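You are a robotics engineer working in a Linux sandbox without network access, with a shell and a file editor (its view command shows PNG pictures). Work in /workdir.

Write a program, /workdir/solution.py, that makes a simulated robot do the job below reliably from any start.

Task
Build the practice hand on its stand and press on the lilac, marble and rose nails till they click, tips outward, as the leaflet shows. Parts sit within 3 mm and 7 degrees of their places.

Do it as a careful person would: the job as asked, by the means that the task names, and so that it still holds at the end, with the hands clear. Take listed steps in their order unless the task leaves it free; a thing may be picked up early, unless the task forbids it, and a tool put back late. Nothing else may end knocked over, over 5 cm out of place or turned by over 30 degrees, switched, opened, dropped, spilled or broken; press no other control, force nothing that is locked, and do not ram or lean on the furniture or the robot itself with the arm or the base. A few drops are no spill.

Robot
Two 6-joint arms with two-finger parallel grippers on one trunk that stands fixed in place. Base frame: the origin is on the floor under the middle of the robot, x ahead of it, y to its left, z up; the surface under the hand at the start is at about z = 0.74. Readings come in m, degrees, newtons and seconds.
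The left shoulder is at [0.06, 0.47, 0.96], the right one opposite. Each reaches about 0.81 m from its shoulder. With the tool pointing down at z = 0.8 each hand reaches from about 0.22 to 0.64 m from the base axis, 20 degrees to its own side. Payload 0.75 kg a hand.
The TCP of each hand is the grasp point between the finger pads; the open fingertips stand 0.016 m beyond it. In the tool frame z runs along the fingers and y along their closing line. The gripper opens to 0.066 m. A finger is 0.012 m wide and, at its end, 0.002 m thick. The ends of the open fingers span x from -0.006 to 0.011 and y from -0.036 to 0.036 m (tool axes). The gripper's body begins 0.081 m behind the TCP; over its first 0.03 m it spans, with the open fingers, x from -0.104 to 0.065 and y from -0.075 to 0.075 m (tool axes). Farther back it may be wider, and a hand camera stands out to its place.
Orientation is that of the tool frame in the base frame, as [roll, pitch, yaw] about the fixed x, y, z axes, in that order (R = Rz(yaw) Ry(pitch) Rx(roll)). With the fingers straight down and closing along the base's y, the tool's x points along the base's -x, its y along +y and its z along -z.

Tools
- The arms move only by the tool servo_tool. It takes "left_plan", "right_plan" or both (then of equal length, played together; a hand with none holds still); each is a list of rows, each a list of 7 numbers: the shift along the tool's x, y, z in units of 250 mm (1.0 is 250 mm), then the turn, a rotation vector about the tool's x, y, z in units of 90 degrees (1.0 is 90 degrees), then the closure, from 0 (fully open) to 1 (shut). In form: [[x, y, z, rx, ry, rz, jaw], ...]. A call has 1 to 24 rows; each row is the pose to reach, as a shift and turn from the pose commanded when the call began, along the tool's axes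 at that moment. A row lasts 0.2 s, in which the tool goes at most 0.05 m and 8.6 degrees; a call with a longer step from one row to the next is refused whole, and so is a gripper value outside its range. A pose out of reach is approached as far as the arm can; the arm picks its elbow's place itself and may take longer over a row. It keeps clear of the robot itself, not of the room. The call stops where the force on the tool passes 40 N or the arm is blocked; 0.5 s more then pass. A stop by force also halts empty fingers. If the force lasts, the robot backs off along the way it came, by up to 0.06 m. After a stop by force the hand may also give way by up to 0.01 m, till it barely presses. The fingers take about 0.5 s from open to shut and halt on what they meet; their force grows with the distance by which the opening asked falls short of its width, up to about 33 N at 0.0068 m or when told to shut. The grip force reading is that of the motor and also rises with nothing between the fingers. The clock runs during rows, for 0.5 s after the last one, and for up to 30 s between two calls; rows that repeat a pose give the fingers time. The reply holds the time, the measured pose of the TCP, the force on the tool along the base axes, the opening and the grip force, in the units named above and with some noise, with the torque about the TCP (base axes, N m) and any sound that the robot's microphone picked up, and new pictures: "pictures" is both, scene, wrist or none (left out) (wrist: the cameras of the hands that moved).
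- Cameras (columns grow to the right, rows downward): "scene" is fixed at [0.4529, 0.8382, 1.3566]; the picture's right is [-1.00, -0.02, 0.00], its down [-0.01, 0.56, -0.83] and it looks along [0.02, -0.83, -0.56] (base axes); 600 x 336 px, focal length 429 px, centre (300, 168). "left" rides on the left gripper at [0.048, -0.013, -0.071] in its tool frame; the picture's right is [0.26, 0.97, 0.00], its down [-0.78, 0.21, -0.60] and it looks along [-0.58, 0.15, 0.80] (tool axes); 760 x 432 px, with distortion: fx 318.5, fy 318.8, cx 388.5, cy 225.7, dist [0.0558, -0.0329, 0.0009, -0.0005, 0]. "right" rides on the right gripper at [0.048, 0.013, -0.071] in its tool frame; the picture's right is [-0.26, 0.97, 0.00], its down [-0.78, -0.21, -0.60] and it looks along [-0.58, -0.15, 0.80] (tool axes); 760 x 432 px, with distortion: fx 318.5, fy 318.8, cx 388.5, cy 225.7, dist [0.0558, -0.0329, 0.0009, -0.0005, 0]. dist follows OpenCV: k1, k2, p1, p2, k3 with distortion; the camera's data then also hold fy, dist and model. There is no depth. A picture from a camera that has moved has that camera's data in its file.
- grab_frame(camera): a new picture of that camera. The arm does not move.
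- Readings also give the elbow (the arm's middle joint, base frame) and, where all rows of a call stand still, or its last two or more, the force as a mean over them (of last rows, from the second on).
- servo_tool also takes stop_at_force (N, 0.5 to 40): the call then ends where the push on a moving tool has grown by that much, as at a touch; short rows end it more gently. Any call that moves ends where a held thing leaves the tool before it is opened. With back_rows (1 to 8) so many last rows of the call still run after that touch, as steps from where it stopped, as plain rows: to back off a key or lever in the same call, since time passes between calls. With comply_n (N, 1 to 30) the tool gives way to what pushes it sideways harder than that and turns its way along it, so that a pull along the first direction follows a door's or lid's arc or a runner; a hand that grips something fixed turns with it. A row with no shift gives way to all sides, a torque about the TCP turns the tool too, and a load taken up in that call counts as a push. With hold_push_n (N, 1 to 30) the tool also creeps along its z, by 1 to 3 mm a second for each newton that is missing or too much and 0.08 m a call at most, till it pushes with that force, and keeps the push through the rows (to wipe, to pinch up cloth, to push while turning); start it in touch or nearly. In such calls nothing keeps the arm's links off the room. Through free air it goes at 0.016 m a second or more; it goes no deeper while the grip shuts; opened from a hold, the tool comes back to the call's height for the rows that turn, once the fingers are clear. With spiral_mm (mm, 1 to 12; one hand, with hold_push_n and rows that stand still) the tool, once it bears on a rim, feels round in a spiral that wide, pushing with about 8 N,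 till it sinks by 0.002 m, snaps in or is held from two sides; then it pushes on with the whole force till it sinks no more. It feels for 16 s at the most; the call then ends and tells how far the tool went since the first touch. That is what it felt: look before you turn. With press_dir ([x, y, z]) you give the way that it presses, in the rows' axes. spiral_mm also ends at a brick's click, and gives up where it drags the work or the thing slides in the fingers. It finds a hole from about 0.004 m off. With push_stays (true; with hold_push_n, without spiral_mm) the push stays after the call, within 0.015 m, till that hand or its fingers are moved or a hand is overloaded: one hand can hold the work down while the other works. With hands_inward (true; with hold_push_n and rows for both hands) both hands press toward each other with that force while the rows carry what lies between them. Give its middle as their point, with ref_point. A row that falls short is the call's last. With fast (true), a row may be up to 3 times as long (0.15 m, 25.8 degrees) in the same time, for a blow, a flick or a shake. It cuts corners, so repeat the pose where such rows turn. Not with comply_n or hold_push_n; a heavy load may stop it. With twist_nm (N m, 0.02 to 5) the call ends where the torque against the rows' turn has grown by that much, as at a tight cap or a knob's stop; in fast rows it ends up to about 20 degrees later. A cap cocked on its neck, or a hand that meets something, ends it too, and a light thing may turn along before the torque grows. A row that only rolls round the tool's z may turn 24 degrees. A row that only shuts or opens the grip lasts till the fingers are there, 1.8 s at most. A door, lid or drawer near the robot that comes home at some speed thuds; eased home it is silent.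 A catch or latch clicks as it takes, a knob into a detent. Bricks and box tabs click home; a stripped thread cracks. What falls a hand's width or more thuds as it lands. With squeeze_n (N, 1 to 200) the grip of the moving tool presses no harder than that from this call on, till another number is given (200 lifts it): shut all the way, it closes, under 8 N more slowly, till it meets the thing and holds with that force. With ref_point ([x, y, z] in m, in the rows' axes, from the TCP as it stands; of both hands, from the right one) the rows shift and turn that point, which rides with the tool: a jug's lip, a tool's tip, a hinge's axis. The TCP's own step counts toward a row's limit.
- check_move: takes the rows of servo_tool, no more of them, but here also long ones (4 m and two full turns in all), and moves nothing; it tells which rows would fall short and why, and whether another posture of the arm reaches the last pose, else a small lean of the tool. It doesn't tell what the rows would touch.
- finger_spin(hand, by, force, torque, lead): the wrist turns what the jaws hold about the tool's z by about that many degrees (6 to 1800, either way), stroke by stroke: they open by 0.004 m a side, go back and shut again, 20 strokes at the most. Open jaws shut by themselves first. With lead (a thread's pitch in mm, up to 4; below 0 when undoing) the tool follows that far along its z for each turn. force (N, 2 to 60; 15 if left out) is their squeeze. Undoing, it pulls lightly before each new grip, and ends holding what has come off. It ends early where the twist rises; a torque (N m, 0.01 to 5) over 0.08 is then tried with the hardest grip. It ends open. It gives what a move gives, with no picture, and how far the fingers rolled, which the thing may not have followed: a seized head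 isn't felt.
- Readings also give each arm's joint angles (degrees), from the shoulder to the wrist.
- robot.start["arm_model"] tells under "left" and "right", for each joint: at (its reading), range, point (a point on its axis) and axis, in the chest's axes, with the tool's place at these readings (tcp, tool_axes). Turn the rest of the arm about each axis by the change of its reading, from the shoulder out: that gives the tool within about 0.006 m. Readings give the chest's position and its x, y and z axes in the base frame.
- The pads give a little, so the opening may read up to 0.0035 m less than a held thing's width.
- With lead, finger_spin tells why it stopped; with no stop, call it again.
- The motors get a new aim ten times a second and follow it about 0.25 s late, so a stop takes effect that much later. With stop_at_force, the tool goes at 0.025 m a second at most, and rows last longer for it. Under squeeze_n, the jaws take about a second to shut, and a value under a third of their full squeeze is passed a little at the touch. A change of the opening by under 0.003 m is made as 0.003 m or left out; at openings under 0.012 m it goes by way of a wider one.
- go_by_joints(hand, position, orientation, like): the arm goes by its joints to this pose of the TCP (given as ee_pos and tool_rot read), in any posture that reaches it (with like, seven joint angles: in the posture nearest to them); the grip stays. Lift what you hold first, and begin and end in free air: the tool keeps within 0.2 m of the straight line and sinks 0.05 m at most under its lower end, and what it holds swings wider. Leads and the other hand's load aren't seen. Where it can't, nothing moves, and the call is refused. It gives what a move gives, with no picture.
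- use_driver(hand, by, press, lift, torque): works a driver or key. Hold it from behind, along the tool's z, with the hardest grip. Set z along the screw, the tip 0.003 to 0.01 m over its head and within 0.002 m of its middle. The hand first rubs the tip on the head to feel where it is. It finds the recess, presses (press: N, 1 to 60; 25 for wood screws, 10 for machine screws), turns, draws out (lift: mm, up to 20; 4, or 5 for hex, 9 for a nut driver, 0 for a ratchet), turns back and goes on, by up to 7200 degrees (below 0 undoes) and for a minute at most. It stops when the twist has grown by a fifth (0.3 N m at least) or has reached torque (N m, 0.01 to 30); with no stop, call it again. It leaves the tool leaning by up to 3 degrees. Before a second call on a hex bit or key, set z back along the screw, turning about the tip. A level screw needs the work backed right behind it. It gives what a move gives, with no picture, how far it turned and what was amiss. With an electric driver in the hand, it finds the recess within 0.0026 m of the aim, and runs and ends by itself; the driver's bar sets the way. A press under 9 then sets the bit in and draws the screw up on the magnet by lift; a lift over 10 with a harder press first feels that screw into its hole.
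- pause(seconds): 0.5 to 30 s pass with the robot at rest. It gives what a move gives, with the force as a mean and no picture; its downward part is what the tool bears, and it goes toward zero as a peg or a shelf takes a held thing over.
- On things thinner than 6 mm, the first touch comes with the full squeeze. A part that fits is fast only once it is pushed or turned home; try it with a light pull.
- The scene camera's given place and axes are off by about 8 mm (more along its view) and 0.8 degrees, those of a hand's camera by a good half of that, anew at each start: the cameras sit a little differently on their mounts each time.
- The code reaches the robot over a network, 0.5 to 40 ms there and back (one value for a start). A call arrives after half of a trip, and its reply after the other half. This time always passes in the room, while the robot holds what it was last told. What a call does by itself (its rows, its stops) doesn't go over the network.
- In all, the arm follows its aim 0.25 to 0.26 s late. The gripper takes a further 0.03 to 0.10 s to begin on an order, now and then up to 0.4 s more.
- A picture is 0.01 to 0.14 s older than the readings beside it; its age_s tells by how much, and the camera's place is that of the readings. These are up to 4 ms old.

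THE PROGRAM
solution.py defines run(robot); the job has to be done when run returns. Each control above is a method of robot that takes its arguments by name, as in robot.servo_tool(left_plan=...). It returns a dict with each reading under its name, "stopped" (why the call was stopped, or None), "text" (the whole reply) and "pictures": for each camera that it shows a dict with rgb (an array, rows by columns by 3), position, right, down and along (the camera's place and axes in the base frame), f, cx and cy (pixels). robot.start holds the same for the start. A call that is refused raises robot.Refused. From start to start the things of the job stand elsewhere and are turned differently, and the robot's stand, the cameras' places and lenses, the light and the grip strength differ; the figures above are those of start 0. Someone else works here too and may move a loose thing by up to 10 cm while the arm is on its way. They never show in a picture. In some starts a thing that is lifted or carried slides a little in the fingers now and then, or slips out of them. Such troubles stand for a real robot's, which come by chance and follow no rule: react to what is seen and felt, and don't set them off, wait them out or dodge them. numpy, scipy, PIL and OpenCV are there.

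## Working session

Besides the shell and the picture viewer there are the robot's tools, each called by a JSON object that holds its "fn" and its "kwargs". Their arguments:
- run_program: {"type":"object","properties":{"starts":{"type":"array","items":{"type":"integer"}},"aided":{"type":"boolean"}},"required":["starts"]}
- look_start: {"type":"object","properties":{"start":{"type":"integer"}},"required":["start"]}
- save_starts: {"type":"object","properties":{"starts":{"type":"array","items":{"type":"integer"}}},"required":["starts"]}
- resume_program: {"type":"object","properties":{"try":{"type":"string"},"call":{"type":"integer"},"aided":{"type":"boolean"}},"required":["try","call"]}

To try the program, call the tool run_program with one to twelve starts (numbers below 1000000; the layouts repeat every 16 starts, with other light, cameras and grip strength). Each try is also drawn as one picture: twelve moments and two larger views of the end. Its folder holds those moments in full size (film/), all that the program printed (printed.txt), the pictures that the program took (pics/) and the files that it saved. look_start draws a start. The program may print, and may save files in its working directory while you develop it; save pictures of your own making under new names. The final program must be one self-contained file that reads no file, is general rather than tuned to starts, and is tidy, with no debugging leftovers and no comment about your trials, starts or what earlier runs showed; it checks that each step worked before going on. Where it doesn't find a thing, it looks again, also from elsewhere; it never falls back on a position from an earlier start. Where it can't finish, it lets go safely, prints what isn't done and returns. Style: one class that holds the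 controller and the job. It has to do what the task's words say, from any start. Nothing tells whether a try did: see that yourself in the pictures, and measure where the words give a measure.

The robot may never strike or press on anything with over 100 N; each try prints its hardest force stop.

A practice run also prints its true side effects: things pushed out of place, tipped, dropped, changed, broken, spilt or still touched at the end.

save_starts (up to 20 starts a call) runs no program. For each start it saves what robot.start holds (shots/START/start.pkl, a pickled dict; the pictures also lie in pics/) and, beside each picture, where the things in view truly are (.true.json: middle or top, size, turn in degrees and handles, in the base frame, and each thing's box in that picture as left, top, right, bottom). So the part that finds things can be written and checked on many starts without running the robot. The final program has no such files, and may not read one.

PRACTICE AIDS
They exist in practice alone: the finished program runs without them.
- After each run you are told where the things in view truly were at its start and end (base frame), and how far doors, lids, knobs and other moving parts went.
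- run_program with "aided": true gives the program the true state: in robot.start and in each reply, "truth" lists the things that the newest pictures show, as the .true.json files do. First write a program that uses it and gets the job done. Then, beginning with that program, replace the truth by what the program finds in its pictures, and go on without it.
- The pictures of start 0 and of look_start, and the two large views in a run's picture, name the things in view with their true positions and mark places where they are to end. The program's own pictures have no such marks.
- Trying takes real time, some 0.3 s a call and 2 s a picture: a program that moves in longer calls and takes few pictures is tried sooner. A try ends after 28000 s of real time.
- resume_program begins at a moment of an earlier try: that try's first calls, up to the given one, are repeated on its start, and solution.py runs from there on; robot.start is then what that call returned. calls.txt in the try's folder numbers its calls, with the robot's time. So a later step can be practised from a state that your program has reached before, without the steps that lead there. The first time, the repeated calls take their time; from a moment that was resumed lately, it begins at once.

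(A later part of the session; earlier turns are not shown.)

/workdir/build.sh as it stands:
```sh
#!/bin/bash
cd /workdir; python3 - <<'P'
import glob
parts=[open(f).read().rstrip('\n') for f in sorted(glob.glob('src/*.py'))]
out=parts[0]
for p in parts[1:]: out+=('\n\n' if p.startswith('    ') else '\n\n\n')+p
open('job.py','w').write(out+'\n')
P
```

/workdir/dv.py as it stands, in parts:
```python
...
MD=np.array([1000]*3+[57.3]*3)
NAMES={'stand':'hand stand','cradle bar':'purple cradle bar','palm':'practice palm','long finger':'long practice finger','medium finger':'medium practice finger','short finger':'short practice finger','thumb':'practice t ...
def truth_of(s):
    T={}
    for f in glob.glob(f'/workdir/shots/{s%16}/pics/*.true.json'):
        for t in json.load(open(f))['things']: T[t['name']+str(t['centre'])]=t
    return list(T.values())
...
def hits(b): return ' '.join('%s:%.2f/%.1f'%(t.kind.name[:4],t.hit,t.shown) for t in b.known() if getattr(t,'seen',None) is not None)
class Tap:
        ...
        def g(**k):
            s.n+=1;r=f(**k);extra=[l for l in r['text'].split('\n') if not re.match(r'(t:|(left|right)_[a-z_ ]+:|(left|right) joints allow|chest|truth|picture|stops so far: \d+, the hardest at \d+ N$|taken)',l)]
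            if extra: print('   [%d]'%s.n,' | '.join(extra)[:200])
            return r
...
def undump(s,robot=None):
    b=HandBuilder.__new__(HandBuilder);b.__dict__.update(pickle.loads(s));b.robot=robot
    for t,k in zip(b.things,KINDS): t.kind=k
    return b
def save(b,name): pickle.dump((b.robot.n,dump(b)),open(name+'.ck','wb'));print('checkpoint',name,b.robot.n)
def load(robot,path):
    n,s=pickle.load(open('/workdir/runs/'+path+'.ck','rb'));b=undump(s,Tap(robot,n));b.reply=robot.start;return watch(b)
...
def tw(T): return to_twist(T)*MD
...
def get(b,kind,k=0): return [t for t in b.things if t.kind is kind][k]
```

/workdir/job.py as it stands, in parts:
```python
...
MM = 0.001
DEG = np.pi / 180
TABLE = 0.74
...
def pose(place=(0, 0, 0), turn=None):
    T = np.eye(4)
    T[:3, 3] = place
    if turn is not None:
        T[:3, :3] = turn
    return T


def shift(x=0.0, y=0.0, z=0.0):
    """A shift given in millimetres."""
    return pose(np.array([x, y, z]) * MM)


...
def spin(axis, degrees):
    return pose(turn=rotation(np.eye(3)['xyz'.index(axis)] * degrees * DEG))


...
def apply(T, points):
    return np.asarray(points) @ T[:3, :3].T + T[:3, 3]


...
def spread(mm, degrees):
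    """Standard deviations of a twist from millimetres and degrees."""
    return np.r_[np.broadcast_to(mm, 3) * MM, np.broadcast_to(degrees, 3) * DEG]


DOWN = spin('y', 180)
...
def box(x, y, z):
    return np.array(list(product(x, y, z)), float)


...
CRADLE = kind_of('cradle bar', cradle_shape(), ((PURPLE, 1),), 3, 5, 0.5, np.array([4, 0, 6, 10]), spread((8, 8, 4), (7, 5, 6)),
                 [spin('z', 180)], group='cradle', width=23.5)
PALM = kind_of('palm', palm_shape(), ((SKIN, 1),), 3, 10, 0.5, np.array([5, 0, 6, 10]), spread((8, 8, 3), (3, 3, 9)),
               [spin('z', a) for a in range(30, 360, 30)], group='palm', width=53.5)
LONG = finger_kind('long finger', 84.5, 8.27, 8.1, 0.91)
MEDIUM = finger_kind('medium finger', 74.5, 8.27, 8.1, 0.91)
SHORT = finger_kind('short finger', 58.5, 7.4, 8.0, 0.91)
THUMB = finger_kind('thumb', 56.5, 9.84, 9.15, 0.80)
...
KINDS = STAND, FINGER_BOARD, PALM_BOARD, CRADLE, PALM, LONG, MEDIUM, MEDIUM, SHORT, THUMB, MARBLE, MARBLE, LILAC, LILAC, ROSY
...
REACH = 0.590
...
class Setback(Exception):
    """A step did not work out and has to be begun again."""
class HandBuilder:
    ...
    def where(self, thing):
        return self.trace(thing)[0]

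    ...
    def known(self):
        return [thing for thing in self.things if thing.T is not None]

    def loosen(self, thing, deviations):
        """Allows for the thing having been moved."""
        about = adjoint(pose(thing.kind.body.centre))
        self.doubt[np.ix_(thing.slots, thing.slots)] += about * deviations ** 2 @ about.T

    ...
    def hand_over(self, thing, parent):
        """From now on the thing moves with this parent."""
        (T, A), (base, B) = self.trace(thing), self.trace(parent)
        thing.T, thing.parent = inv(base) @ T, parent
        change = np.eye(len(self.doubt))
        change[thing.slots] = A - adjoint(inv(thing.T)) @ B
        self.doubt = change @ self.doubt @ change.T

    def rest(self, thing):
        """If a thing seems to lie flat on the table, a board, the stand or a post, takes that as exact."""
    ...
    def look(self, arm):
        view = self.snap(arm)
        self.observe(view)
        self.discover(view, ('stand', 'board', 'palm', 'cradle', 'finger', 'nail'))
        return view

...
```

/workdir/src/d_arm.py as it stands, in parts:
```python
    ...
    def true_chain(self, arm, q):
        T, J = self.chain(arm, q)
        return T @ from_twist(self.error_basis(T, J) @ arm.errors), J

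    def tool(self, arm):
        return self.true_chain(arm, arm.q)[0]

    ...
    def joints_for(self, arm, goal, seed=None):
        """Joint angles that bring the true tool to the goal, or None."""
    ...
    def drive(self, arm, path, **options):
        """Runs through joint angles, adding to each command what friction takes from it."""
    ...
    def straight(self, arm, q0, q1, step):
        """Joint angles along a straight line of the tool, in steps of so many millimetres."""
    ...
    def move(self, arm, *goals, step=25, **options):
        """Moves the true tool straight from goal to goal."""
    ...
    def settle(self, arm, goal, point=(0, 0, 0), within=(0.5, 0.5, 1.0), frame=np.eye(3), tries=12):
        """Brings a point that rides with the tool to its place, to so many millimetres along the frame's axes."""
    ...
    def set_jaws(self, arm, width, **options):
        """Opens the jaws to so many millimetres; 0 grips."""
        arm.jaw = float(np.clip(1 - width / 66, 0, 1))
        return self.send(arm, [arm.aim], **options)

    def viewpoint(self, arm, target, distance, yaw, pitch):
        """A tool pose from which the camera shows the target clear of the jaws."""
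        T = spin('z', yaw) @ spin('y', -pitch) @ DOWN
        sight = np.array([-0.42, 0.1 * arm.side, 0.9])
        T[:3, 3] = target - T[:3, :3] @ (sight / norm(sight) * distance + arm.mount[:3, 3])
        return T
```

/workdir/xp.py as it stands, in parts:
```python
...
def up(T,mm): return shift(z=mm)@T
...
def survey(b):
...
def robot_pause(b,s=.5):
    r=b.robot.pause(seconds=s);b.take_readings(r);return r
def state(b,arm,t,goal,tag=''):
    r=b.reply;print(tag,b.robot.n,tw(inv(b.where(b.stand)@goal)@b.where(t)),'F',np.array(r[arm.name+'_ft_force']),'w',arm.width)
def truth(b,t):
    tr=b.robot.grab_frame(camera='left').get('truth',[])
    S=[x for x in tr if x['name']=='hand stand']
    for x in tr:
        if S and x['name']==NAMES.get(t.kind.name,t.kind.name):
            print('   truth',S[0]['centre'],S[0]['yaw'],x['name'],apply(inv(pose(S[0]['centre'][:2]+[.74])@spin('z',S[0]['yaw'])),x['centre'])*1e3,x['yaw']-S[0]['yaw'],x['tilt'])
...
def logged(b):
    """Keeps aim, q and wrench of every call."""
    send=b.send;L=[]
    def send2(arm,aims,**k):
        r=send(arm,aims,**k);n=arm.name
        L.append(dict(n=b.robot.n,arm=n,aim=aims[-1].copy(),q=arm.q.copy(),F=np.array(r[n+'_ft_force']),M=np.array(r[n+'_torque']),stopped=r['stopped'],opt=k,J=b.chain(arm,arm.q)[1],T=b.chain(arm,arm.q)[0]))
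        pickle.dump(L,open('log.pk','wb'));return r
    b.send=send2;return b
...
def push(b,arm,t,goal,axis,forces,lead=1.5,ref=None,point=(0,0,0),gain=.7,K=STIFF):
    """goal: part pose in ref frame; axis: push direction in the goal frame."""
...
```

{"fn": "resume_program", "kwargs": {"try": "019_start15", "call": 94, "aided": true}}

```text
start 15: the program crashed; ended at 212 s after 26 calls; force stops 0; side effects: hand palm is still touched; picture: runs/021_start15/film.png
truly, at the start (base frame, m): hand stand middle [0.479, 0.081, 0.759], turned -93.0 degrees; purple cradle bar middle [0.37, 0.303, 0.756], turned -90.0 degrees; practice palm middle [0.482, 0.302, 0.758], turned -90.0 degrees; long practice finger middle [0.482, -0.09, 0.754], turned -90.0 degrees; practice thumb middle [0.496, -0.13, 0.755], turned -90.0 degrees; medium practice finger middle [0.487, -0.17, 0.754], turned -90.0 degrees; short practice finger middle [0.588, -0.223, 0.748], turned -57.0 degrees; medium practice finger middle [0.487, -0.25, 0.754], turned -90.0 degrees; marble nail middle [0.372, -0.09, 0.76], turned -90.0 degrees; lilac nail middle [0.372, -0.13, 0.76], turned -90.0 degrees; rose nail middle [0.372, -0.17, 0.76], turned -90.0 degrees; marble nail middle [0.372, -0.21, 0.76], turned -90.0 degrees; lilac nail middle [0.372, -0.25, 0.76], turned -90.0 degrees; finger board middle [0.445, -0.17, 0.749], turned -90.0 degrees; palm board middle [0.448, 0.303, 0.743], turned -90.0 degrees; leaflet middle [0.752, 0.121, 0.873], turned -82.0 degrees
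truly, at the end (base frame, m): hand stand middle [0.479, 0.081, 0.759], turned -93.0 degrees; purple cradle bar middle [0.414, 0.095, 0.76], turned -93.0 degrees; practice palm middle [0.481, 0.302, 0.785], turned -91.0 degrees; long practice finger middle [0.482, -0.09, 0.754], turned -90.0 degrees; practice thumb middle [0.496, -0.13, 0.755], turned -90.0 degrees; medium practice finger middle [0.487, -0.17, 0.754], turned -90.0 degrees; short practice finger middle [0.588, -0.223, 0.748], turned -57.0 degrees; medium practice finger middle [0.487, -0.25, 0.754], turned -90.0 degrees; marble nail middle [0.372, -0.09, 0.76], turned -90.0 degrees; lilac nail middle [0.372, -0.13, 0.76], turned -90.0 degrees; rose nail middle [0.372, -0.17, 0.76], turned -90.0 degrees; marble nail middle [0.372, -0.21, 0.76], turned -90.0 degrees; lilac nail middle [0.372, -0.25, 0.76], turned -90.0 degrees; palm board middle [0.448, 0.303, 0.743], turned -90.0 degrees; leaflet middle [0.752, 0.121, 0.873], turned -82.0 degrees; finger board middle [0.445, -0.17, 0.749], turned -90.0 degrees
cradle [ -9.4 -68.    8.5  -1.1  -1.2   0. ]
pre stan:0.78/0.0 palm:0.61/0.2 palm:0.87/0.3
at grasp [ 0.  -0.2 -0.2  0.3 -0.3  0.1]
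width 0.0537 32.7
in hand stan:0.72/0.0 palm:0.43/0.2 palm:0.86/0.2 [-0.3  0.2 -0.1  0.5  0.3 -0.2] vs plan [-0.2  0.1  0.3  0.1  0.5 -0. ] sd [0.2 0.3 0.3 0.3 0.7 0.3]
Traceback (most recent call last):
  File "solution.py", line 7, in run
    pick(b,a,t,grasp(.5,52,7,90));over(b,a,t,goal,Z,(30,17));save(b,'above')
                                  ~~~~^^^^^^^^^^^^^^^^^^^^^^
  File "/workdir/xp.py", line 72, in over
    b.move(a,A,B);b.look(a)
    ~~~~~~^^^^^^^
  File "/workdir/job.py", line 628, in move
    raise Setback('out of reach')
job.Setback: out of reach
```

```bash
cd /workdir; cut -c1-200 runs/021*/printed.txt | head -12
```

```text
cradle [ -9.4 -68.    8.5  -1.1  -1.2   0. ]
pre stan:0.78/0.0 palm:0.61/0.2 palm:0.87/0.3
at grasp [ 0.  -0.2 -0.2  0.3 -0.3  0.1]
width 0.0537 32.7
in hand stan:0.72/0.0 palm:0.43/0.2 palm:0.86/0.2 [-0.3  0.2 -0.1  0.5  0.3 -0.2] vs plan [-0.2  0.1  0.3  0.1  0.5 -0. ] sd [0.2 0.3 0.3 0.3 0.7 0.3]
Traceback (most recent call last):
  File "solution.py", line 7, in run
    pick(b,a,t,grasp(.5,52,7,90));over(b,a,t,goal,Z,(30,17));save(b,'above')
```

```bash
cd /workdir; python - <<'EOF'
from dv import *
for s in range(16):
    T=truth_of(s);g=lambda n:[t for t in T if t['name']==n]
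    S=g('hand stand')[0];L=g('leaflet');F=[t for t in T if 'finger' in t['name'] and 'board' not in t['name'] or 'thumb' in t['name']]
    print(s,S['centre'][:2],S['yaw'],'leaf',(L[0]['centre'][:2],L[0]['yaw']) if L else None,'far',[(t['name'][:2],*t['centre'][:2],t['yaw'],t['tilt']) for t in F if abs(t['yaw']+90)>1 or t['tilt']])
EOF
```

```text
0 [0.452, 0.057] -85.0 leaf None far [('me', 0.402, -0.284, 91.0, 0)]
1 [0.483, 0.049] -92.0 leaf None far [('lo', 0.585, -0.119, 170.0, 0), ('me', 0.47, -0.302, 121.0, 0)]
2 [0.55, 0.071] -92.0 leaf None far [('lo', 0.517, -0.045, 148.0, 90), ('sh', 0.652, -0.221, 4.0, 0), ('me', 0.524, -0.209, -77.0, 0)]
3 [0.476, 0.068] -87.0 leaf ([0.708, 0.04], -91.0) far [('sh', 0.449, -0.211, 77.0, 0), ('me', 0.433, -0.299, -53.0, 3)]
4 [0.533, 0.052] -87.0 leaf None far [('me', 0.627, -0.169, 83.0, 2), ('me', 0.54, -0.302, -118.0, 0)]
5 [0.472, 0.054] -84.0 leaf ([0.748, 0.085], -105.0) far [('lo', 0.398, -0.089, -88.0, 0), ('pr', 0.532, -0.145, 133.0, 0), ('me', 0.396, -0.266, -113.0, 0)]
6 [0.487, 0.004] -88.0 leaf None far [('me', 0.457, -0.32, -88.0, 0)]
7 [0.456, 0.076] -84.0 leaf ([0.748, 0.166], -80.0) far [('lo', 0.364, -0.12, 173.0, 0), ('pr', 0.499, -0.067, 107.0, 14), ('me', 0.434, -0.31, -162.0, 6)]
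8 [0.479, 0.049] -87.0 leaf None far [('lo', 0.535, -0.164, -146.0, 0), ('me', 0.412, -0.292, 49.0, 9)]
9 [0.499, 0.011] -82.0 leaf None far [('me', 0.58, -0.246, 31.0, 0)]
10 [0.443, 0.072] -90.0 leaf ([0.741, 0.114], -98.0) far [('lo', 0.409, -0.076, -110.0, 0), ('me', 0.44, -0.172, 93.0, 0)]
11 [0.519, 0.012] -95.0 leaf None far [('lo', 0.583, -0.231, -30.0, 0), ('pr', 0.473, -0.125, -72.0, 0), ('me', 0.461, -0.34, -125.0, 11)]
12 [0.522, 0.018] 86.0 leaf None far [('lo', 0.411, -0.179, -1.0, 0), ('pr', 0.541, -0.145, -123.0, 0), ('me', 0.442, -0.357, 71.0, 0)]
13 [0.488, 0.0] -94.0 leaf None far [('me', 0.444, -0.234, -118.0, 0), ('sh', 0.581, -0.29, 37.0, 0), ('me', 0.467, -0.316, -96.0, 0)]
14 [0.509, 0.003] -85.0 leaf None far [('pr', 0.447, -0.2, -126.0, 0), ('me', 0.58, -0.19, 178.0, 0)]
15 [0.479, 0.081] -93.0 leaf ([0.752, 0.121], -82.0) far [('sh', 0.588, -0.223, -57.0, 0)]
```

```bash
cd /workdir; cat > src/b4_grips.py <<'EOF'
# ---------------------------------------------------------------- the hand's shape and its grips (mm)

TIP = shift(3, 0, 16)
HOUSING = np.vstack([box(np.linspace(-104, 65, 9), np.linspace(-75, 75, 7), (-81, -111)),
                     box((33, 63), (-28, 0, 28), (-60, -85))]) * MM
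BLADE = np.array([(x, y, z) for z, left, right, inner, outer in
                  (np.array([16, -1.9, 8, 0, 1.75]) + share * np.array([-58, -20.7, 11.5, 5.6, 25]) for share in np.linspace(0, 1, 14) ** 2)
                  for x in np.linspace(left, right, 5) for y in (inner, outer)]) * MM


def jaw_points(width):
    return np.vstack([(BLADE + (0, width * MM / 2, 0)) * (1, side, 1) for side in (1, -1)])


def distance_to(body, points):
    """How far points, given in the body's frame, at least lie outside it."""
    return np.maximum.reduceat(points @ body.planes[:, :3].T + body.planes[:, 3], body.first, axis=1).min()


def grips_at(spots):
    """Tool poses in a part's frame for spots (x, y, z of the fingertips, heading, cost), flipped and leant."""
    return [Bag(T=shift(x, y, z + 5 * abs(np.sin(lean * DEG))) @ spin('z', yaw + flip) @ spin('y', -lean) @ DOWN @ inv(TIP),
                cost=cost + (lean / 20) ** 2, lean=lean)
            for x, y, z, yaw, cost in spots for flip in (0, 180) for lean in range(-48, 49, 8)]


def grips_for(kind):
    if kind is CRADLE:
        return grips_at((126 * np.sin(a * DEG), 120 - 126 * np.cos(a * DEG), 5, a, (a / 8) ** 2) for a in (0, 7, -7, 14, -14))
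    if kind is PALM:
        return grips_at([(0.5, 51, 7, 90, 0)])
    if kind.group == 'nail':
        return grips_at([(0, 4, 0.6, 90, 0)])
    return grips_at((0, -y, -4.5, 90, ((y - 28) / 12) ** 2) for y in np.arange(22, kind.length - 22, 6))


for _kind in KINDS[3:]:
    _kind.grips = sorted(grips_for(_kind), key=lambda grip: grip.cost)
EOF
cat > src/f_plan.py <<'EOF'
    # ------------------------------------------------------------ planning

    def room(self, points, obstacles):
        """Least distance (mm) of points from the things among the obstacles."""
        least = 0.1
        for body, T in obstacles:
            near = points[norm(points - apply(T, body.centre), axis=1) < body.radius + 0.02]
            if len(near):
                least = min(least, distance_to(body, apply(inv(T), near)))
        return least / MM

    def obstacles(self, *ignored):
        return [(thing.kind.body, self.where(thing)) for thing in self.known() if not any(thing is one for one in ignored)]

    def strain(self, arm, tool, width, obstacles, own=()):
        """How awkward a tool pose is, with jaws so wide; infinite where it is out of reach or meets something."""
        reach = norm(tool[:3, 3] - 0.2 * tool[:3, 2] - arm.points[1])
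        if reach > REACH or reach < 0.2:
            return np.inf
        housing, jaws = apply(tool, HOUSING), apply(tool, jaw_points(width))
        housing_room = min(self.room(housing, [*obstacles, *own]), (housing[:, 2].min() - TABLE) / MM - 20)
        jaw_room = self.room(jaws, obstacles)
        if housing_room < 2 or jaw_room < -1.5:
            return np.inf
        q = self.joints_for(arm, tool)
        if q is None:
            return np.inf
        leaflet = max(self.where(self.stand)[0, 3] + 0.12, tool[0, 3] + 0.02) + 0.25 * (housing[:, 2] - TABLE)
        margins = np.minimum(q - arm.limits[:, 0], arm.limits[:, 1] - q) / DEG
        return (max(0, reach - 0.55) / 0.02) ** 2 + (max(0, 15 - housing_room) / 6) ** 2 + max(0, 2 - jaw_room) ** 2 + \
            (max(0, (housing[:, 0] - leaflet).max()) / 0.01) ** 2 + np.sum((np.maximum(0, 20 - margins) / 10) ** 2) + \
            (max(0, 30 - q[4] / DEG) / 10) ** 2

    def best_grip(self, thing, poses, arms):
        """The arm and grip that suit a part best at all of these poses."""
        obstacles, kind = self.obstacles(thing), thing.kind
        best = Bag(cost=np.inf)
        for grip, arm in product(kind.grips, arms):
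            cost = grip.cost
            for T in poses:
                if cost < best.cost:
                    cost += self.strain(arm, T @ grip.T, min(kind.width + 6, 66), obstacles, [(kind.body, T)])
            if cost < best.cost and all(self.joints_for(arm, shift(z=45) @ T @ grip.T) is not None for T in poses):
                best = Bag(cost=cost, arm=arm, T=grip.T, lean=grip.lean)
        return best
EOF
./build.sh; cat > an24.py <<'EOF'
from dv import *
b=undump(pickle.load(open('runs/012_start15/survey.ck','rb'))[1])
for a in b.arms: a.errors[:]=0
P=shift(-10.3,28.3,24)
def fg(a): return P@shift(0,22.9,12)@spin('z',a)@shift(y=-88.3)
TH=P@shift(47.3,-18.6,12)@spin('z',52)
FS=[fg(7),fg(21),fg(-7),fg(-21),TH];kinds=[LONG,MEDIUM,MEDIUM,SHORT,THUMB]
NG=[F@shift(0,-k.length+6.5,3.5) for F,k in zip(FS,kinds)]
goals=[shift(-10,-68.45,9.1),P,*FS,NG[0],NG[2],NG[1],NG[3],NG[4]]
def setup(s):
    T=truth_of(s);used=[]
    for t in b.things:
        c=[x for x in T if x['name']==NAMES.get(t.kind.name,t.kind.name) and not any(x is u for u in used)]
        if not c: t.T=None;print('missing',t.kind.name);continue
        x=c[0];used.append(x);t.parent=None;t.T=pose(x['centre'])@spin('z',x['yaw'])@pose(-t.kind.body.centre)
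        if t.kind.group in('board','stand'): t.T[2,3]=.74
if __name__=='__main__':
  for s in range(16):
    setup(s);o=[];t0=time.time()
    for t,g in zip(b.things[3:],goals):
        G=b.where(b.stand)@g;d=b.best_grip(t,[b.where(t),G],b.arms)
        if d.cost<np.inf: o.append('%s%d:%.0f'%(d.arm.name[0].upper(),d.lean,d.cost))
        else:
            p=b.best_grip(t,[b.where(t)],b.arms);q=b.best_grip(t,[G],b.arms)
            o.append('('+'>'.join('%s%d:%.0f'%(x.arm.name[0],x.lean,x.cost) if x.cost<np.inf else 'XX' for x in (p,q))+')')
        t.T=g;t.parent=b.stand
    print(s,' '.join(o),'%.0fs'%(time.time()-t0))
EOF
python an24.py
```

```text
missing lilac nail
missing rose nailTraceback (most recent call last):
    m, n = a.shape[-2:]
    ^^^^
ValueError: not enough values to unpack (expected 2, got 0)

During handling of the above exception, another exception occurred:

Traceback (most recent call last):
  File "/workdir/an24.py", line 21, in <module>
    G=b.where(b.stand)@g;d=b.best_grip(t,[b.where(t),G],b.arms)
                                          ~~~~~~~^^^
  File "/workdir/job.py", line 730, in where
    return self.trace(thing)[0]
           ~~~~~~~~~~^^^^^^^
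  File "/workdir/job.py", line 725, in trace
    A = adjoint(inv(item.T)) @ A
                ~~~^^^^^^^^
numpy.linalg.LinAlgError: 0-dimensional array given. Array must be at least two-dimensional
```

```bash
cd /workdir; python - <<'EOF'
s=open('an24.py').read()
s=s.replace("    T=truth_of(s);used=[]\n","""    T=[x for x in truth_of(s) if 'nail' not in x['name']];used=[];B=[x for x in T if x['name']=='finger board'][0]['centre']
    T+=[dict(name=n+' nail',centre=[B[0]-.073,B[1]+.08-.04*k,.7605],yaw=-90) for k,n in enumerate(('marble','lilac','rose','marble','lilac'))]
""").replace("        G=b.where(b.stand)@g;","        if t.T is None: continue\n        G=b.where(b.stand)@g;")
open('an24.py','w').write(s)
EOF
python an24.py
```

```text
0 L0:0 L-24:2 R-24:2 R-16:1 (XX>l0:0) (r0:0>l0:0) R16:1 R-8:1 R-32:6 R8:0 (r0:0>l0:0) R16:1 1s
1 L0:0 L-32:4 (r-32:9>l0:0) R-16:1 (r0:0>l0:0) (r0:0>l0:0) R16:1 R-24:2 (r0:0>l0:0) R-8:0 (r0:0>l0:0) R16:1 2s
2 L-8:0 (l0:0>l-40:8) (r24:2>l-16:1) R-32:4 (r0:0>l-8:0) (XX>l8:0) R32:4 R40:7 (r0:0>l0:0) R-24:2 (r0:0>l0:0) R32:3 1s
3 L0:0 L-24:2 R-32:3 R-16:1 (r0:0>l0:0) (r0:0>l0:0) R24:1 R-24:2 (r0:0>l0:0) R-8:1 (r0:0>l0:0) R16:1 2s
4 L-8:0 (l0:0>l-40:9) R-32:5 (r-24:3>r-24:2) (r0:0>l-8:0) (r0:0>l0:0) R32:3 R-24:2 (r0:0>l0:0) R-16:1 (r0:0>l0:0) R24:2 1s
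5 L0:0 L-32:3 R-24:2 R-16:1 R-32:9 (r0:0>l0:0) (r24:2>r16:1) R-16:1 R-32:6 R-8:0 (r0:0>l0:0) R16:1 1s
6 L-8:0 (l0:0>XX) R-16:1 R-8:0 R-16:5 (r0:0>l0:0) R16:1 R8:0 R-16:3 R0:0 (r0:0>l0:0) R8:0 1s
7 L0:0 L-16:1 R-24:3 R-16:1 (r0:0>l0:0) (r0:0>l0:0) (r-16:1>r24:1) R-16:1 R40:10 R-8:0 (r0:0>l0:0) R16:1 1s
8 L0:0 L-32:4 R-24:4 R-16:1 R40:13 (r0:0>l0:0) R16:1 R-16:1 R-32:8 R-8:0 (r0:0>l0:0) R16:1 1s
9 L-8:1 (l0:0>XX) R-16:1 R8:17 R-24:4 (r0:0>l8:0) R16:1 R8:0 R-16:2 R0:0 (r0:0>l0:0) R16:1 1s
10 L0:0 L-16:1 R-32:3 R-16:1 (r0:0>l0:0) (r0:0>l0:0) R16:1 R-24:2 (r0:0>l0:0) R-8:0 (r0:0>l0:0) R16:1 1s
11 L-16:1 (l0:0>XX) R-24:3 R-16:1 (r0:0>l-8:0) (r0:0>l8:0) R16:1 R-16:1 (r0:0>l0:0) R-8:0 (r0:0>l0:0) R16:1 1s
12 (l0:0>r40:12) L8:5 (r0:0>XX) (r0:0>XX) (r0:0>XX) (r0:0>XX) (r-16:1>XX) (r0:0>XX) (r0:0>XX) (r0:0>XX) (r0:0>XX) (r0:0>XX) 2s
13 L-8:0 (l0:0>XX) R-16:1 R-8:0 R-32:7 (r-24:4>l8:0) R8:0 R-8:0 R-32:5 R0:0 (r0:0>l0:0) R8:0 1s
14 L-16:1 (l0:0>XX) R-16:1 (r-16:2>r-8:0) R-24:5 (r0:0>l-8:0) R16:1 R-8:0 R-16:3 R0:0 (r0:0>l0:0) R16:1 1s
15 L0:0 L-24:3 R-32:9 R-24:2 (r0:0>l0:0) (r-24:3>l0:0) R24:2 R-32:5 (r0:0>l0:0) R-16:1 (r0:0>l0:0) R24:1 1s
```

```bash
cd /workdir; cat > an25.py <<'EOF'
from an24 import *
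a=b.left;print(a.limits/DEG)
for s in (6,11):
    setup(s);t=get(b,PALM);c=get(b,CRADLE);c.T=goals[0];c.parent=b.stand;G=b.where(b.stand)@P
    for g in t.kind.grips:
        if abs(g.lean)<32: continue
        T=G@g.T
        for a in b.arms:
            reach=norm(T[:3,3]-.2*T[:3,2]-a.points[1])
            if reach>.6: continue
            H=apply(T,HOUSING);q=b.joints_for(a,T)
            print(s,a.name,g.lean,'%.3f'%reach,'room %.0f %.0f'%(b.room(H,b.obstacles(t)+[(t.kind.body,G)]),(H[:,2].min()-.74)*1e3),q/DEG if q is not None else None,b.joints_for(a,shift(z=45)@T) is not None)
EOF
python an25.py
```

```text
[[-175.  175.]
 [-104.   70.]
 [   2.  178.]
 [-175.  175.]
 [-105.  126.]
 [-175.  175.]]
6 left 40 0.589 room 6 54 None True
6 left -40 0.586 room 11 40 None True
6 left 48 0.577 room -7 41 [ 52.9  65.1  46.7 -52.6  49.8  83.7] True
6 right 48 0.594 room -7 41 None False
6 left -48 0.575 room -5 20 [ 53.2  64.9  47.9 -53.5  49.4 -94.8] True
6 right -48 0.592 room -5 20 None True
11 left 40 0.599 room 6 54 None False
11 left -40 0.596 room 11 40 None False
11 left 48 0.584 room -7 41 None True
11 left -48 0.582 room -5 20 None True
```

```bash
cd /workdir; cat > src/g_handle.py <<'EOF'
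    # ------------------------------------------------------------ handling

    def travel(self, arm, goal):
        """Takes the hand and its load to a pose, no higher over the things on the way than is safe."""
        start, ends = self.tool(arm), (arm.q, self.joints_for(arm, goal))
        if ends[1] is None:
            raise Setback('out of reach')
        points = np.vstack([HOUSING, jaw_points(arm.width / MM)[::3]])
        if arm.load:
            points = np.vstack([points, apply(arm.load.T, arm.load.kind.body.points)])
        obstacles = self.obstacles(arm.load)
        way = [start] + [self.true_chain(arm, q)[0] for q in self.straight(arm, *ends, 12)]
        lowest = np.array([apply(T, points)[:, 2].min() for T in way])
        for height in TABLE + np.arange(20, 130, 10) * MM:
            raised = [shift(z=max(height - low, 0) / MM) @ T for T, low in zip(way, lowest)]
            if all(self.room(apply(T, points), obstacles) > 12 for T in raised):
                break
        path = [arm.q]
        for T in [*raised[:-1:3], raised[-1], goal]:
            q = self.joints_for(arm, T, path[-1])
            if q is not None and np.abs(q - path[-1]).max() > 0.05 * DEG:
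                path += self.straight(arm, path[-1], q, 30)
        self.drive(arm, path[1:] + [ends[1]])

    def rise(self, arm, mm):
        """Lifts the hand straight up, as far as it can."""
        for share in (1, 0.75, 0.5, 0.25):
            goal = shift(z=share * mm) @ self.tool(arm)
            if self.joints_for(arm, goal) is not None:
                return self.move(arm, goal, step=8)
        self.move(arm, self.tool(arm) @ shift(z=-mm), step=8)

    def park(self, arm):
        self.travel(arm, pose((0.31, 0.36 * arm.side, 0.95)) @ DOWN)
EOF
./build.sh; cat >> xp.py <<'EOF'
def pick(b,arm,t,G,**k):
    b.set_jaws(arm,66)
    b.travel(arm,up(b.where(t)@G,45));b.loosen(t,spread(2,2));b.look(arm);b.rest(t)
    b.move(arm,up(b.where(t)@G,22),step=8);b.look(arm);b.rest(t);print('pre',hits(b))
    b.set_jaws(arm,min(66,t.kind.width+10))
    T=b.where(t)@G;b.settle(arm,up(T,14),within=(1,1,2));b.move(arm,up(T,2),step=5);b.settle(arm,T,within=(.7,.7,.6))
    print('at grasp',b.robot.n,tw(inv(b.where(t)@G)@b.tool(arm)));b.set_jaws(arm,0,**k);r=robot_pause(b);print('width',arm.width,r[arm.name+'_finger_force'])
    b.hand_over(t,arm);arm.load=t;b.loosen(t,spread(1.5,3));T0=t.T.copy();b.rise(arm,15);b.look(arm);print('in hand',hits(b),tw(inv(T0)@t.T),'vs plan',tw(G@t.T),'sd',np.sqrt(np.diag(b.doubt)[t.slots])*MD)
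def release(b,arm,t,parent,lift=40,extra=8):
    b.set_jaws(arm,min(66,arm.width*1e3+extra));b.hand_over(t,parent);arm.load=None;b.loosen(t,spread(.5,1));b.rise(arm,lift)
def over(b,a,t,goal,offsets,ref=None,point=(0,0,0),within=(.5,.5,.5)):
    ref=ref or b.stand;T=lambda h:b.where(ref)@goal@shift(*h)@inv(t.T);pt=apply(t.T,point)
    for k,h in enumerate(offsets):
        b.move(a,T(h),step=6) if k else b.travel(a,T(h))
        b.loosen(t,spread(.5,1));b.look(a);state(b,a,t,goal,'gap '+hits(b))
    b.settle(a,T(h),pt,within=within);b.look(a);b.settle(a,T(h),pt,within=within);state(b,a,t,goal,'above')
EOF
cat > solution.py <<'EOF'
import sys; sys.path.insert(0,'/workdir')
from xp import *
def run(robot):
    b=logged(load(robot,'019_start15/pressed'));a=b.left;t=get(b,CRADLE);a.aim=a.q
    release(b,a,t,b.stand,60);b.look(a);print('cradle',tw(t.T))
    t=get(b,PALM);goal=shift(-10.3,28.3,24);Z=np.array([0,0,-1.])
    g=b.best_grip(t,[b.where(t),b.where(b.stand)@goal],b.arms);print(g.lean,g.cost)
    pick(b,a,t,g.T);over(b,a,t,goal,[(0,0,30),(0,0,17)],point=(0,-.007,0));save(b,'above')
    r=push(b,a,t,goal,Z,[0]*8+[5,10,15,20,25],lead=3,point=(0,.03,0));b.look(a);state(b,a,t,goal,'seen');truth(b,t)
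    save(b,'pressed')
EOF
```

```text
(no output)
```

{"fn": "resume_program", "kwargs": {"try": "019_start15", "call": 94, "aided": true}}

```text
start 15: the program ran to its end; ended at 270 s after 63 calls; force stops 0; side effects: hand palm is still touched; picture: runs/022_start15/film.png
truly, at the start (base frame, m): hand stand middle [0.479, 0.081, 0.759], turned -93.0 degrees; purple cradle bar middle [0.37, 0.303, 0.756], turned -90.0 degrees; practice palm middle [0.482, 0.302, 0.758], turned -90.0 degrees; long practice finger middle [0.482, -0.09, 0.754], turned -90.0 degrees; practice thumb middle [0.496, -0.13, 0.755], turned -90.0 degrees; medium practice finger middle [0.487, -0.17, 0.754], turned -90.0 degrees; short practice finger middle [0.588, -0.223, 0.748], turned -57.0 degrees; medium practice finger middle [0.487, -0.25, 0.754], turned -90.0 degrees; marble nail middle [0.372, -0.09, 0.76], turned -90.0 degrees; lilac nail middle [0.372, -0.13, 0.76], turned -90.0 degrees; rose nail middle [0.372, -0.17, 0.76], turned -90.0 degrees; marble nail middle [0.372, -0.21, 0.76], turned -90.0 degrees; lilac nail middle [0.372, -0.25, 0.76], turned -90.0 degrees; finger board middle [0.445, -0.17, 0.749], turned -90.0 degrees; palm board middle [0.448, 0.303, 0.743], turned -90.0 degrees; leaflet middle [0.752, 0.121, 0.873], turned -82.0 degrees
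truly, at the end (base frame, m): hand stand middle [0.48, 0.081, 0.759], turned -93.0 degrees; purple cradle bar middle [0.415, 0.094, 0.76], turned -93.0 degrees; practice palm middle [0.508, 0.084, 0.779], turned -93.0 degrees; long practice finger middle [0.482, -0.09, 0.754], turned -90.0 degrees; practice thumb middle [0.496, -0.13, 0.755], turned -90.0 degrees; medium practice finger middle [0.487, -0.17, 0.754], turned -90.0 degrees; short practice finger middle [0.588, -0.223, 0.748], turned -57.0 degrees; medium practice finger middle [0.487, -0.25, 0.754], turned -90.0 degrees; marble nail middle [0.372, -0.09, 0.76], turned -90.0 degrees; lilac nail middle [0.372, -0.13, 0.76], turned -90.0 degrees; rose nail middle [0.372, -0.17, 0.76], turned -90.0 degrees; marble nail middle [0.372, -0.21, 0.76], turned -90.0 degrees; lilac nail middle [0.372, -0.25, 0.76], turned -90.0 degrees; leaflet middle [0.752, 0.121, 0.873], turned -82.0 degrees; palm board middle [0.448, 0.303, 0.743], turned -90.0 degrees; finger board middle [0.445, -0.17, 0.749], turned -90.0 degrees
cradle [ -9.7 -67.9   8.5  -0.7  -1.1  -0.2]
-24 2.5897730660080436
pre palm:0.38/0.4 palm:0.86/0.8
at grasp 108 [ 0.5 -0.3  0.3  0.8  0.4  0.1]
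width 0.055 32.7
in hand palm:0.42/0.4 palm:0.88/0.2 [ 0.2 -0.1  0.5  0.2 -0.1  0.6] vs plan [ 0.8 -0.9  0.7 -0.3 -0.8  0.5] sd [0.2 0.2 0.6 0.5 1.2 0.3]
gap stan:0.78/0.4 palm:0.73/0.2 long:0.35/0.4 thum:0.58/0.5 114 [ 0.  -0.6 31.6 -0.   0.6  0.2] F [-0.9  0.7 -2.1] w 0.055
gap stan:0.65/0.4 palm:0.63/0.2 long:0.44/0.3 thum:0.66/0.2 116 [ 0.6  1.8 16.1  0.1  0.1  0. ] F [ 8.4 -7.2 -1.5] w 0.055
above 141 [ 0.2  0.2 16.6 -0.9 -0.3 -1.2] F [ 4.6 -3.5 -2. ] w 0.055
checkpoint above 141
f0 142 [ 0.2 -0.1 13.6 -0.4 -0.3 -0. ] F [ 1.5 -0.1 -2.6] e [ 0.1  0.  -0.1 -0.2  0.  -0.2]
f0 143 [-0.5 -1.4  7.8 -0.1 -0.   0.4] F [ 11.2 -10.9  -2.5] e [-0.   0.1 -0.7  0.2  0.4 -1.1]
f0 144 [ 0.2 -1.1  8.4 -0.   0.1 -0.5] F [-10.2  10.9  -2.6] e [-0.1  0.5 -0.8  0.   0.3 -0.3]
f0 145 [ 0.1 -0.6  6.3 -0.1  0.1 -0.1] F [-7.9  7.6 -1.9] e [-0.1  0.5 -0.7  0.  -0.1 -0.3]
f0 146 [ 0.1 -0.6  3.9 -0.  -0.1 -0.1] F [-6.1  6.5 -2.8] e [-0.1  0.7 -1.  -0.1  0.2 -0.3]
f0 147 [ 0.1 -0.3  1.8 -0.3  0.2 -0.1] F [-7.8  5.9 -0.6] e [-0.1  0.5 -0.4 -0.3 -0.6  0.1]
f0 148 [ 0.4  0.1  0.5 -0.   0.1 -0.2] F [-9.5  6.2  1. ] e [-0.2  0.5 -0.3 -0.3 -0.6  0.2]
f0 149 [ 0.5  0.3 -0.1  0.2  0.1  0.1] F [-8.4  4.9 -0.1] e [-0.2  0.5 -0.3  0.  -0.5 -0.2]
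f5 150 [ 0.1  0.3 -0.9 -0.1 -0.3  0.2] F [-4.6  3.4  4.6] e [-0.1  1.4 -0.1  0.2 -0.1 -0.2]
f10 151 [ 0.1  0.3 -0.9 -0.1 -0.3  0.2] F [-3.   2.6  8.2] e [-0.1  2.3  0.1  0.6  0.2 -0.2]
f15 152 [-0.   0.3 -0.9 -0.1 -0.2  0.1] F [ 6.9 -7.1 14.6] e [ 0.   3.2  0.4  0.9  0.4 -0.1]
f20 153 [ 0.   0.5 -1.5 -0.  -0.2 -0. ] F [-3.   3.4 18.6] e [0.1 4.1 0.6 1.3 0.9 0. ]
f25 154 [ 0.1  0.6 -1.5 -0.2 -0.3  0.1] F [-3.6  4.7 22.3] e [0.2 5.  1.  1.4 1.  0.2]
relaxed 155 [ 0.3  0.4 -1.6 -0.2 -0.3  0.2] F [ 6.4 -5.4 -1.1]
seen 156 [ 0.1 -0.1 -1.7 -0.3 -0.3  0.2] F [ 6.8 -5.5 -2.4] w 0.055
   truth [0.48, 0.081, 0.759] -93.0 practice palm [-4.5 27.8 39. ] 0.0 4
checkpoint pressed 157
```

```bash
cd /workdir; cut -c1-200 runs/022*/printed.txt | head -8
```

```text
cradle [ -9.7 -67.9   8.5  -0.7  -1.1  -0.2]
-24 2.5897730660080436
pre palm:0.38/0.4 palm:0.86/0.8
at grasp 108 [ 0.5 -0.3  0.3  0.8  0.4  0.1]
width 0.055 32.7
in hand palm:0.42/0.4 palm:0.88/0.2 [ 0.2 -0.1  0.5  0.2 -0.1  0.6] vs plan [ 0.8 -0.9  0.7 -0.3 -0.8  0.5] sd [0.2 0.2 0.6 0.5 1.2 0.3]
gap stan:0.78/0.4 palm:0.73/0.2 long:0.35/0.4 thum:0.58/0.5 114 [ 0.  -0.6 31.6 -0.   0.6  0.2] F [-0.9  0.7 -2.1] w 0.055
gap stan:0.65/0.4 palm:0.63/0.2 long:0.44/0.3 thum:0.66/0.2 116 [ 0.6  1.8 16.1  0.1  0.1  0. ] F [ 8.4 -7.2 -1.5] w 0.055
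```

```bash
cd /workdir; cat >> xp.py <<'EOF'
def poke(b,arm,t,spot,forces,lean=None):
    """Presses on a spot of a part with shut jaws."""
    P=b.where(t)@shift(*spot);best=None
    for yaw in range(0,360,15):
        for ln in range(0,50,8):
            T=pose(P[:3,3])@spin('z',yaw)@spin('y',-ln)@DOWN@inv(shift(3+(-5 if ln else 0),0,16));c=(ln/15)**2+b.strain(arm,up(T,3),0,b.obstacles())
            if b.joints_for(arm,up(T,40)) is not None and(best is None or c<best[0]): best=c,T,yaw,ln
    _,T,yaw,ln=best;print('poke',yaw,ln,best[0]);b.set_jaws(arm,0,squeeze_n=5);b.travel(arm,up(T,25));b.move(arm,up(T,6),step=5);b.settle(arm,up(T,5),within=(1,1,1))
    tip=Bag(T=shift(3+(-5 if ln else 0),0,16),parent=arm,slots=t.slots);G=up(T,-5)@tip.T
    r=push(b,arm,tip,inv(b.where(b.stand))@G,G[:3,:3].T@[0,0,-1.],forces,lead=2);b.rise(arm,40);b.set_jaws(arm,66,squeeze_n=200);return r
EOF
cat > solution.py <<'EOF'
import sys; sys.path.insert(0,'/workdir')
from xp import *
def run(robot):
    b=logged(load(robot,'022_start15/pressed'));a=b.left;t=get(b,PALM);goal=shift(-10.3,28.3,24)
    release(b,a,t,b.stand,45);truth(b,t);b.loosen(t,spread(2,4))
    c=apply(b.where(t),t.kind.body.centre)
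    b.travel(a,b.viewpoint(a,c,.2,-45,15));b.look(a);print(hits(b),tw(inv(goal)@t.T));save(b,'free')
    poke(b,a,t,(0,-7,24.3),[0,0,0,5,10,15,20,25,30,34]);b.loosen(t,spread(2,4))
    b.travel(a,b.viewpoint(a,c,.2,-45,15));b.look(a);print(hits(b),tw(inv(goal)@t.T));truth(b,t)
    b.park(a);save(b,'done')
EOF
```

```text
(no output)
```

{"fn": "resume_program", "kwargs": {"try": "022_start15", "call": 157, "aided": true}}

```text
start 15: the program ran to its end; ended at 322 s after 26 calls; force stops 1, the hardest at 40 N; side effects: none; picture: runs/023_start15/film.png
truly, at the start (base frame, m): hand stand middle [0.479, 0.081, 0.759], turned -93.0 degrees; purple cradle bar middle [0.37, 0.303, 0.756], turned -90.0 degrees; practice palm middle [0.482, 0.302, 0.758], turned -90.0 degrees; long practice finger middle [0.482, -0.09, 0.754], turned -90.0 degrees; practice thumb middle [0.496, -0.13, 0.755], turned -90.0 degrees; medium practice finger middle [0.487, -0.17, 0.754], turned -90.0 degrees; short practice finger middle [0.588, -0.223, 0.748], turned -57.0 degrees; medium practice finger middle [0.487, -0.25, 0.754], turned -90.0 degrees; marble nail middle [0.372, -0.09, 0.76], turned -90.0 degrees; lilac nail middle [0.372, -0.13, 0.76], turned -90.0 degrees; rose nail middle [0.372, -0.17, 0.76], turned -90.0 degrees; marble nail middle [0.372, -0.21, 0.76], turned -90.0 degrees; lilac nail middle [0.372, -0.25, 0.76], turned -90.0 degrees; finger board middle [0.445, -0.17, 0.749], turned -90.0 degrees; palm board middle [0.448, 0.303, 0.743], turned -90.0 degrees; leaflet middle [0.752, 0.121, 0.873], turned -82.0 degrees
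truly, at the end (base frame, m): hand stand middle [0.48, 0.081, 0.759], turned -93.0 degrees; purple cradle bar middle [0.414, 0.095, 0.76], turned -93.0 degrees; practice palm middle [0.507, 0.084, 0.776], turned -93.0 degrees; long practice finger middle [0.482, -0.09, 0.754], turned -90.0 degrees; practice thumb middle [0.496, -0.13, 0.755], turned -90.0 degrees; medium practice finger middle [0.487, -0.17, 0.754], turned -90.0 degrees; short practice finger middle [0.588, -0.223, 0.748], turned -57.0 degrees; medium practice finger middle [0.487, -0.25, 0.754], turned -90.0 degrees; marble nail middle [0.372, -0.09, 0.76], turned -90.0 degrees; lilac nail middle [0.372, -0.13, 0.76], turned -90.0 degrees; rose nail middle [0.372, -0.17, 0.76], turned -90.0 degrees; marble nail middle [0.372, -0.21, 0.76], turned -90.0 degrees; lilac nail middle [0.372, -0.25, 0.76], turned -90.0 degrees; palm board middle [0.448, 0.303, 0.743], turned -90.0 degrees; finger board middle [0.445, -0.17, 0.749], turned -90.0 degrees
   truth [0.48, 0.081, 0.759] -93.0 practice palm [-4.4 26.8 36. ] 0.0 0
stan:0.86/0.5 palm:0.65/0.1 crad:0.77/0.4 palm:0.78/1.0 long:0.84/0.2 marb:0.80/1.0 lila:0.87/0.7 [ 0.3 -0.2 -0.9  0.  -0.6 -0. ]
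checkpoint free 162
poke 315 8 0.37845842662952545
f0 168 [-1.8  0.1 -8.5 -0.  -0.  -0. ] F [-0.7  1.5  0.3] e [-0.   0.1  0.2 -0.  -0.1 -0. ]
f0 169 [-1.9  0.2 -8.4  0.1 -0.2 -0.1] F [ 6.3 -5.3  6.3] e [ 0.1  0.3  0.1 -0.2 -0.1  0. ]
f0 170 [-2.   0.  -8.5 -0.2 -0.2  0.3] F [-0.6  0.2  4.1] e [-0.   0.5  0.1  0.  -0.1  0.2]
f5 171 [-2.   0.1 -8.5  0.2 -0.3 -0. ] F [ 5.1 -3.1  8.2] e [ 0.1  1.4  0.3 -0.3  0.2  0.3]
f10 172 [-1.7  0.1 -8.5 -0.  -0.1  0.1] F [-5.4  3.7 10.2] e [ 0.1  2.2  0.6 -0.3  0.4  0.3]
f15 173 [-1.4  0.1 -8.5 -0.1 -0.   0.1] F [ 9.2 -7.6 19.9] e [ 0.   3.1  0.9 -0.2  0.5  0.3]
f20 174 [-1.4  0.1 -8.5 -0.2 -0.   0.1] F [-3.7  2.8 21.9] e [-0.   3.9  1.2 -0.1  0.7  0.2]
f25 175 [-1.3  0.2 -8.6  0.   0.   0.1] F [-6.6  5.2 23.2] e [ 0.   4.8  1.5 -0.2  0.7  0.4]
f30 176 [-1.4  0.3 -8.5 -0.2  0.   0.1] F [ 5.  -4.3 34.5] e [-0.   5.6  1.8 -0.   0.8  0.3]
   [177] stopped in row 5 (left hand): the force on the tool passed its limit at 40 N (the readings are from after the stop); the commanded pose is now the measured one
f34 177 [-1.2  0.6 -8.8 -0.2  0.1  0.1] F [-6.9  5.   0.2] e [-0.   6.2  2.2  0.1  0.7  0.3]
stan:0.85/0.5 palm:0.66/0.1 crad:0.78/0.4 palm:0.80/1.0 long:0.78/0.2 marb:0.81/1.0 lila:0.88/0.8 rose:0.88/0.4 [ 0.1 -0.7 -0.9  0.  -0.5  0. ]
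   truth [0.48, 0.081, 0.759] -93.0 practice palm [-4.4 26.8 36. ] 0.0 0
checkpoint done 183
```

```bash
cd /workdir; cat >> xp.py <<'EOF'
def fg(a): return shift(0,22.9,12)@spin('z',a)@shift(y=-88.3)
Y=np.array([0,1.,0]);Z=np.array([0,0,-1.])
EOF
cat > solution.py <<'EOF'
import sys; sys.path.insert(0,'/workdir')
from xp import *
def run(robot):
    b=logged(load(robot,'023_start15/done'));t=get(b,LONG);palm=get(b,PALM);goal=fg(7)
    g=b.best_grip(t,[b.where(t),b.where(palm)@goal],b.arms);print(g.lean,g.cost);a=g.arm
    pick(b,a,t,g.T);save(b,'held');over(b,a,t,goal,[(0,-24,14),(0,-20,2),(0,-19,0.5)],ref=palm,point=(0,.016,0),within=(.7,.7,.7));save(b,'above')
    r=push(b,a,t,goal,Y,[0]*9,lead=3,ref=palm);b.loosen(t,spread(1,2));b.look(a);state(b,a,t,palm.T@goal,'seen');truth(b,t);save(b,'in')
    r=push(b,a,t,goal,Y,[2,4,6,8,10],lead=3,ref=palm);b.loosen(t,spread(1,2));b.loosen(b.stand,spread((2,2,0),(0,0,1)));b.look(a);state(b,a,t,palm.T@goal,'seen');truth(b,t)
    save(b,'pressed')
EOF
```

```text
(no output)
```

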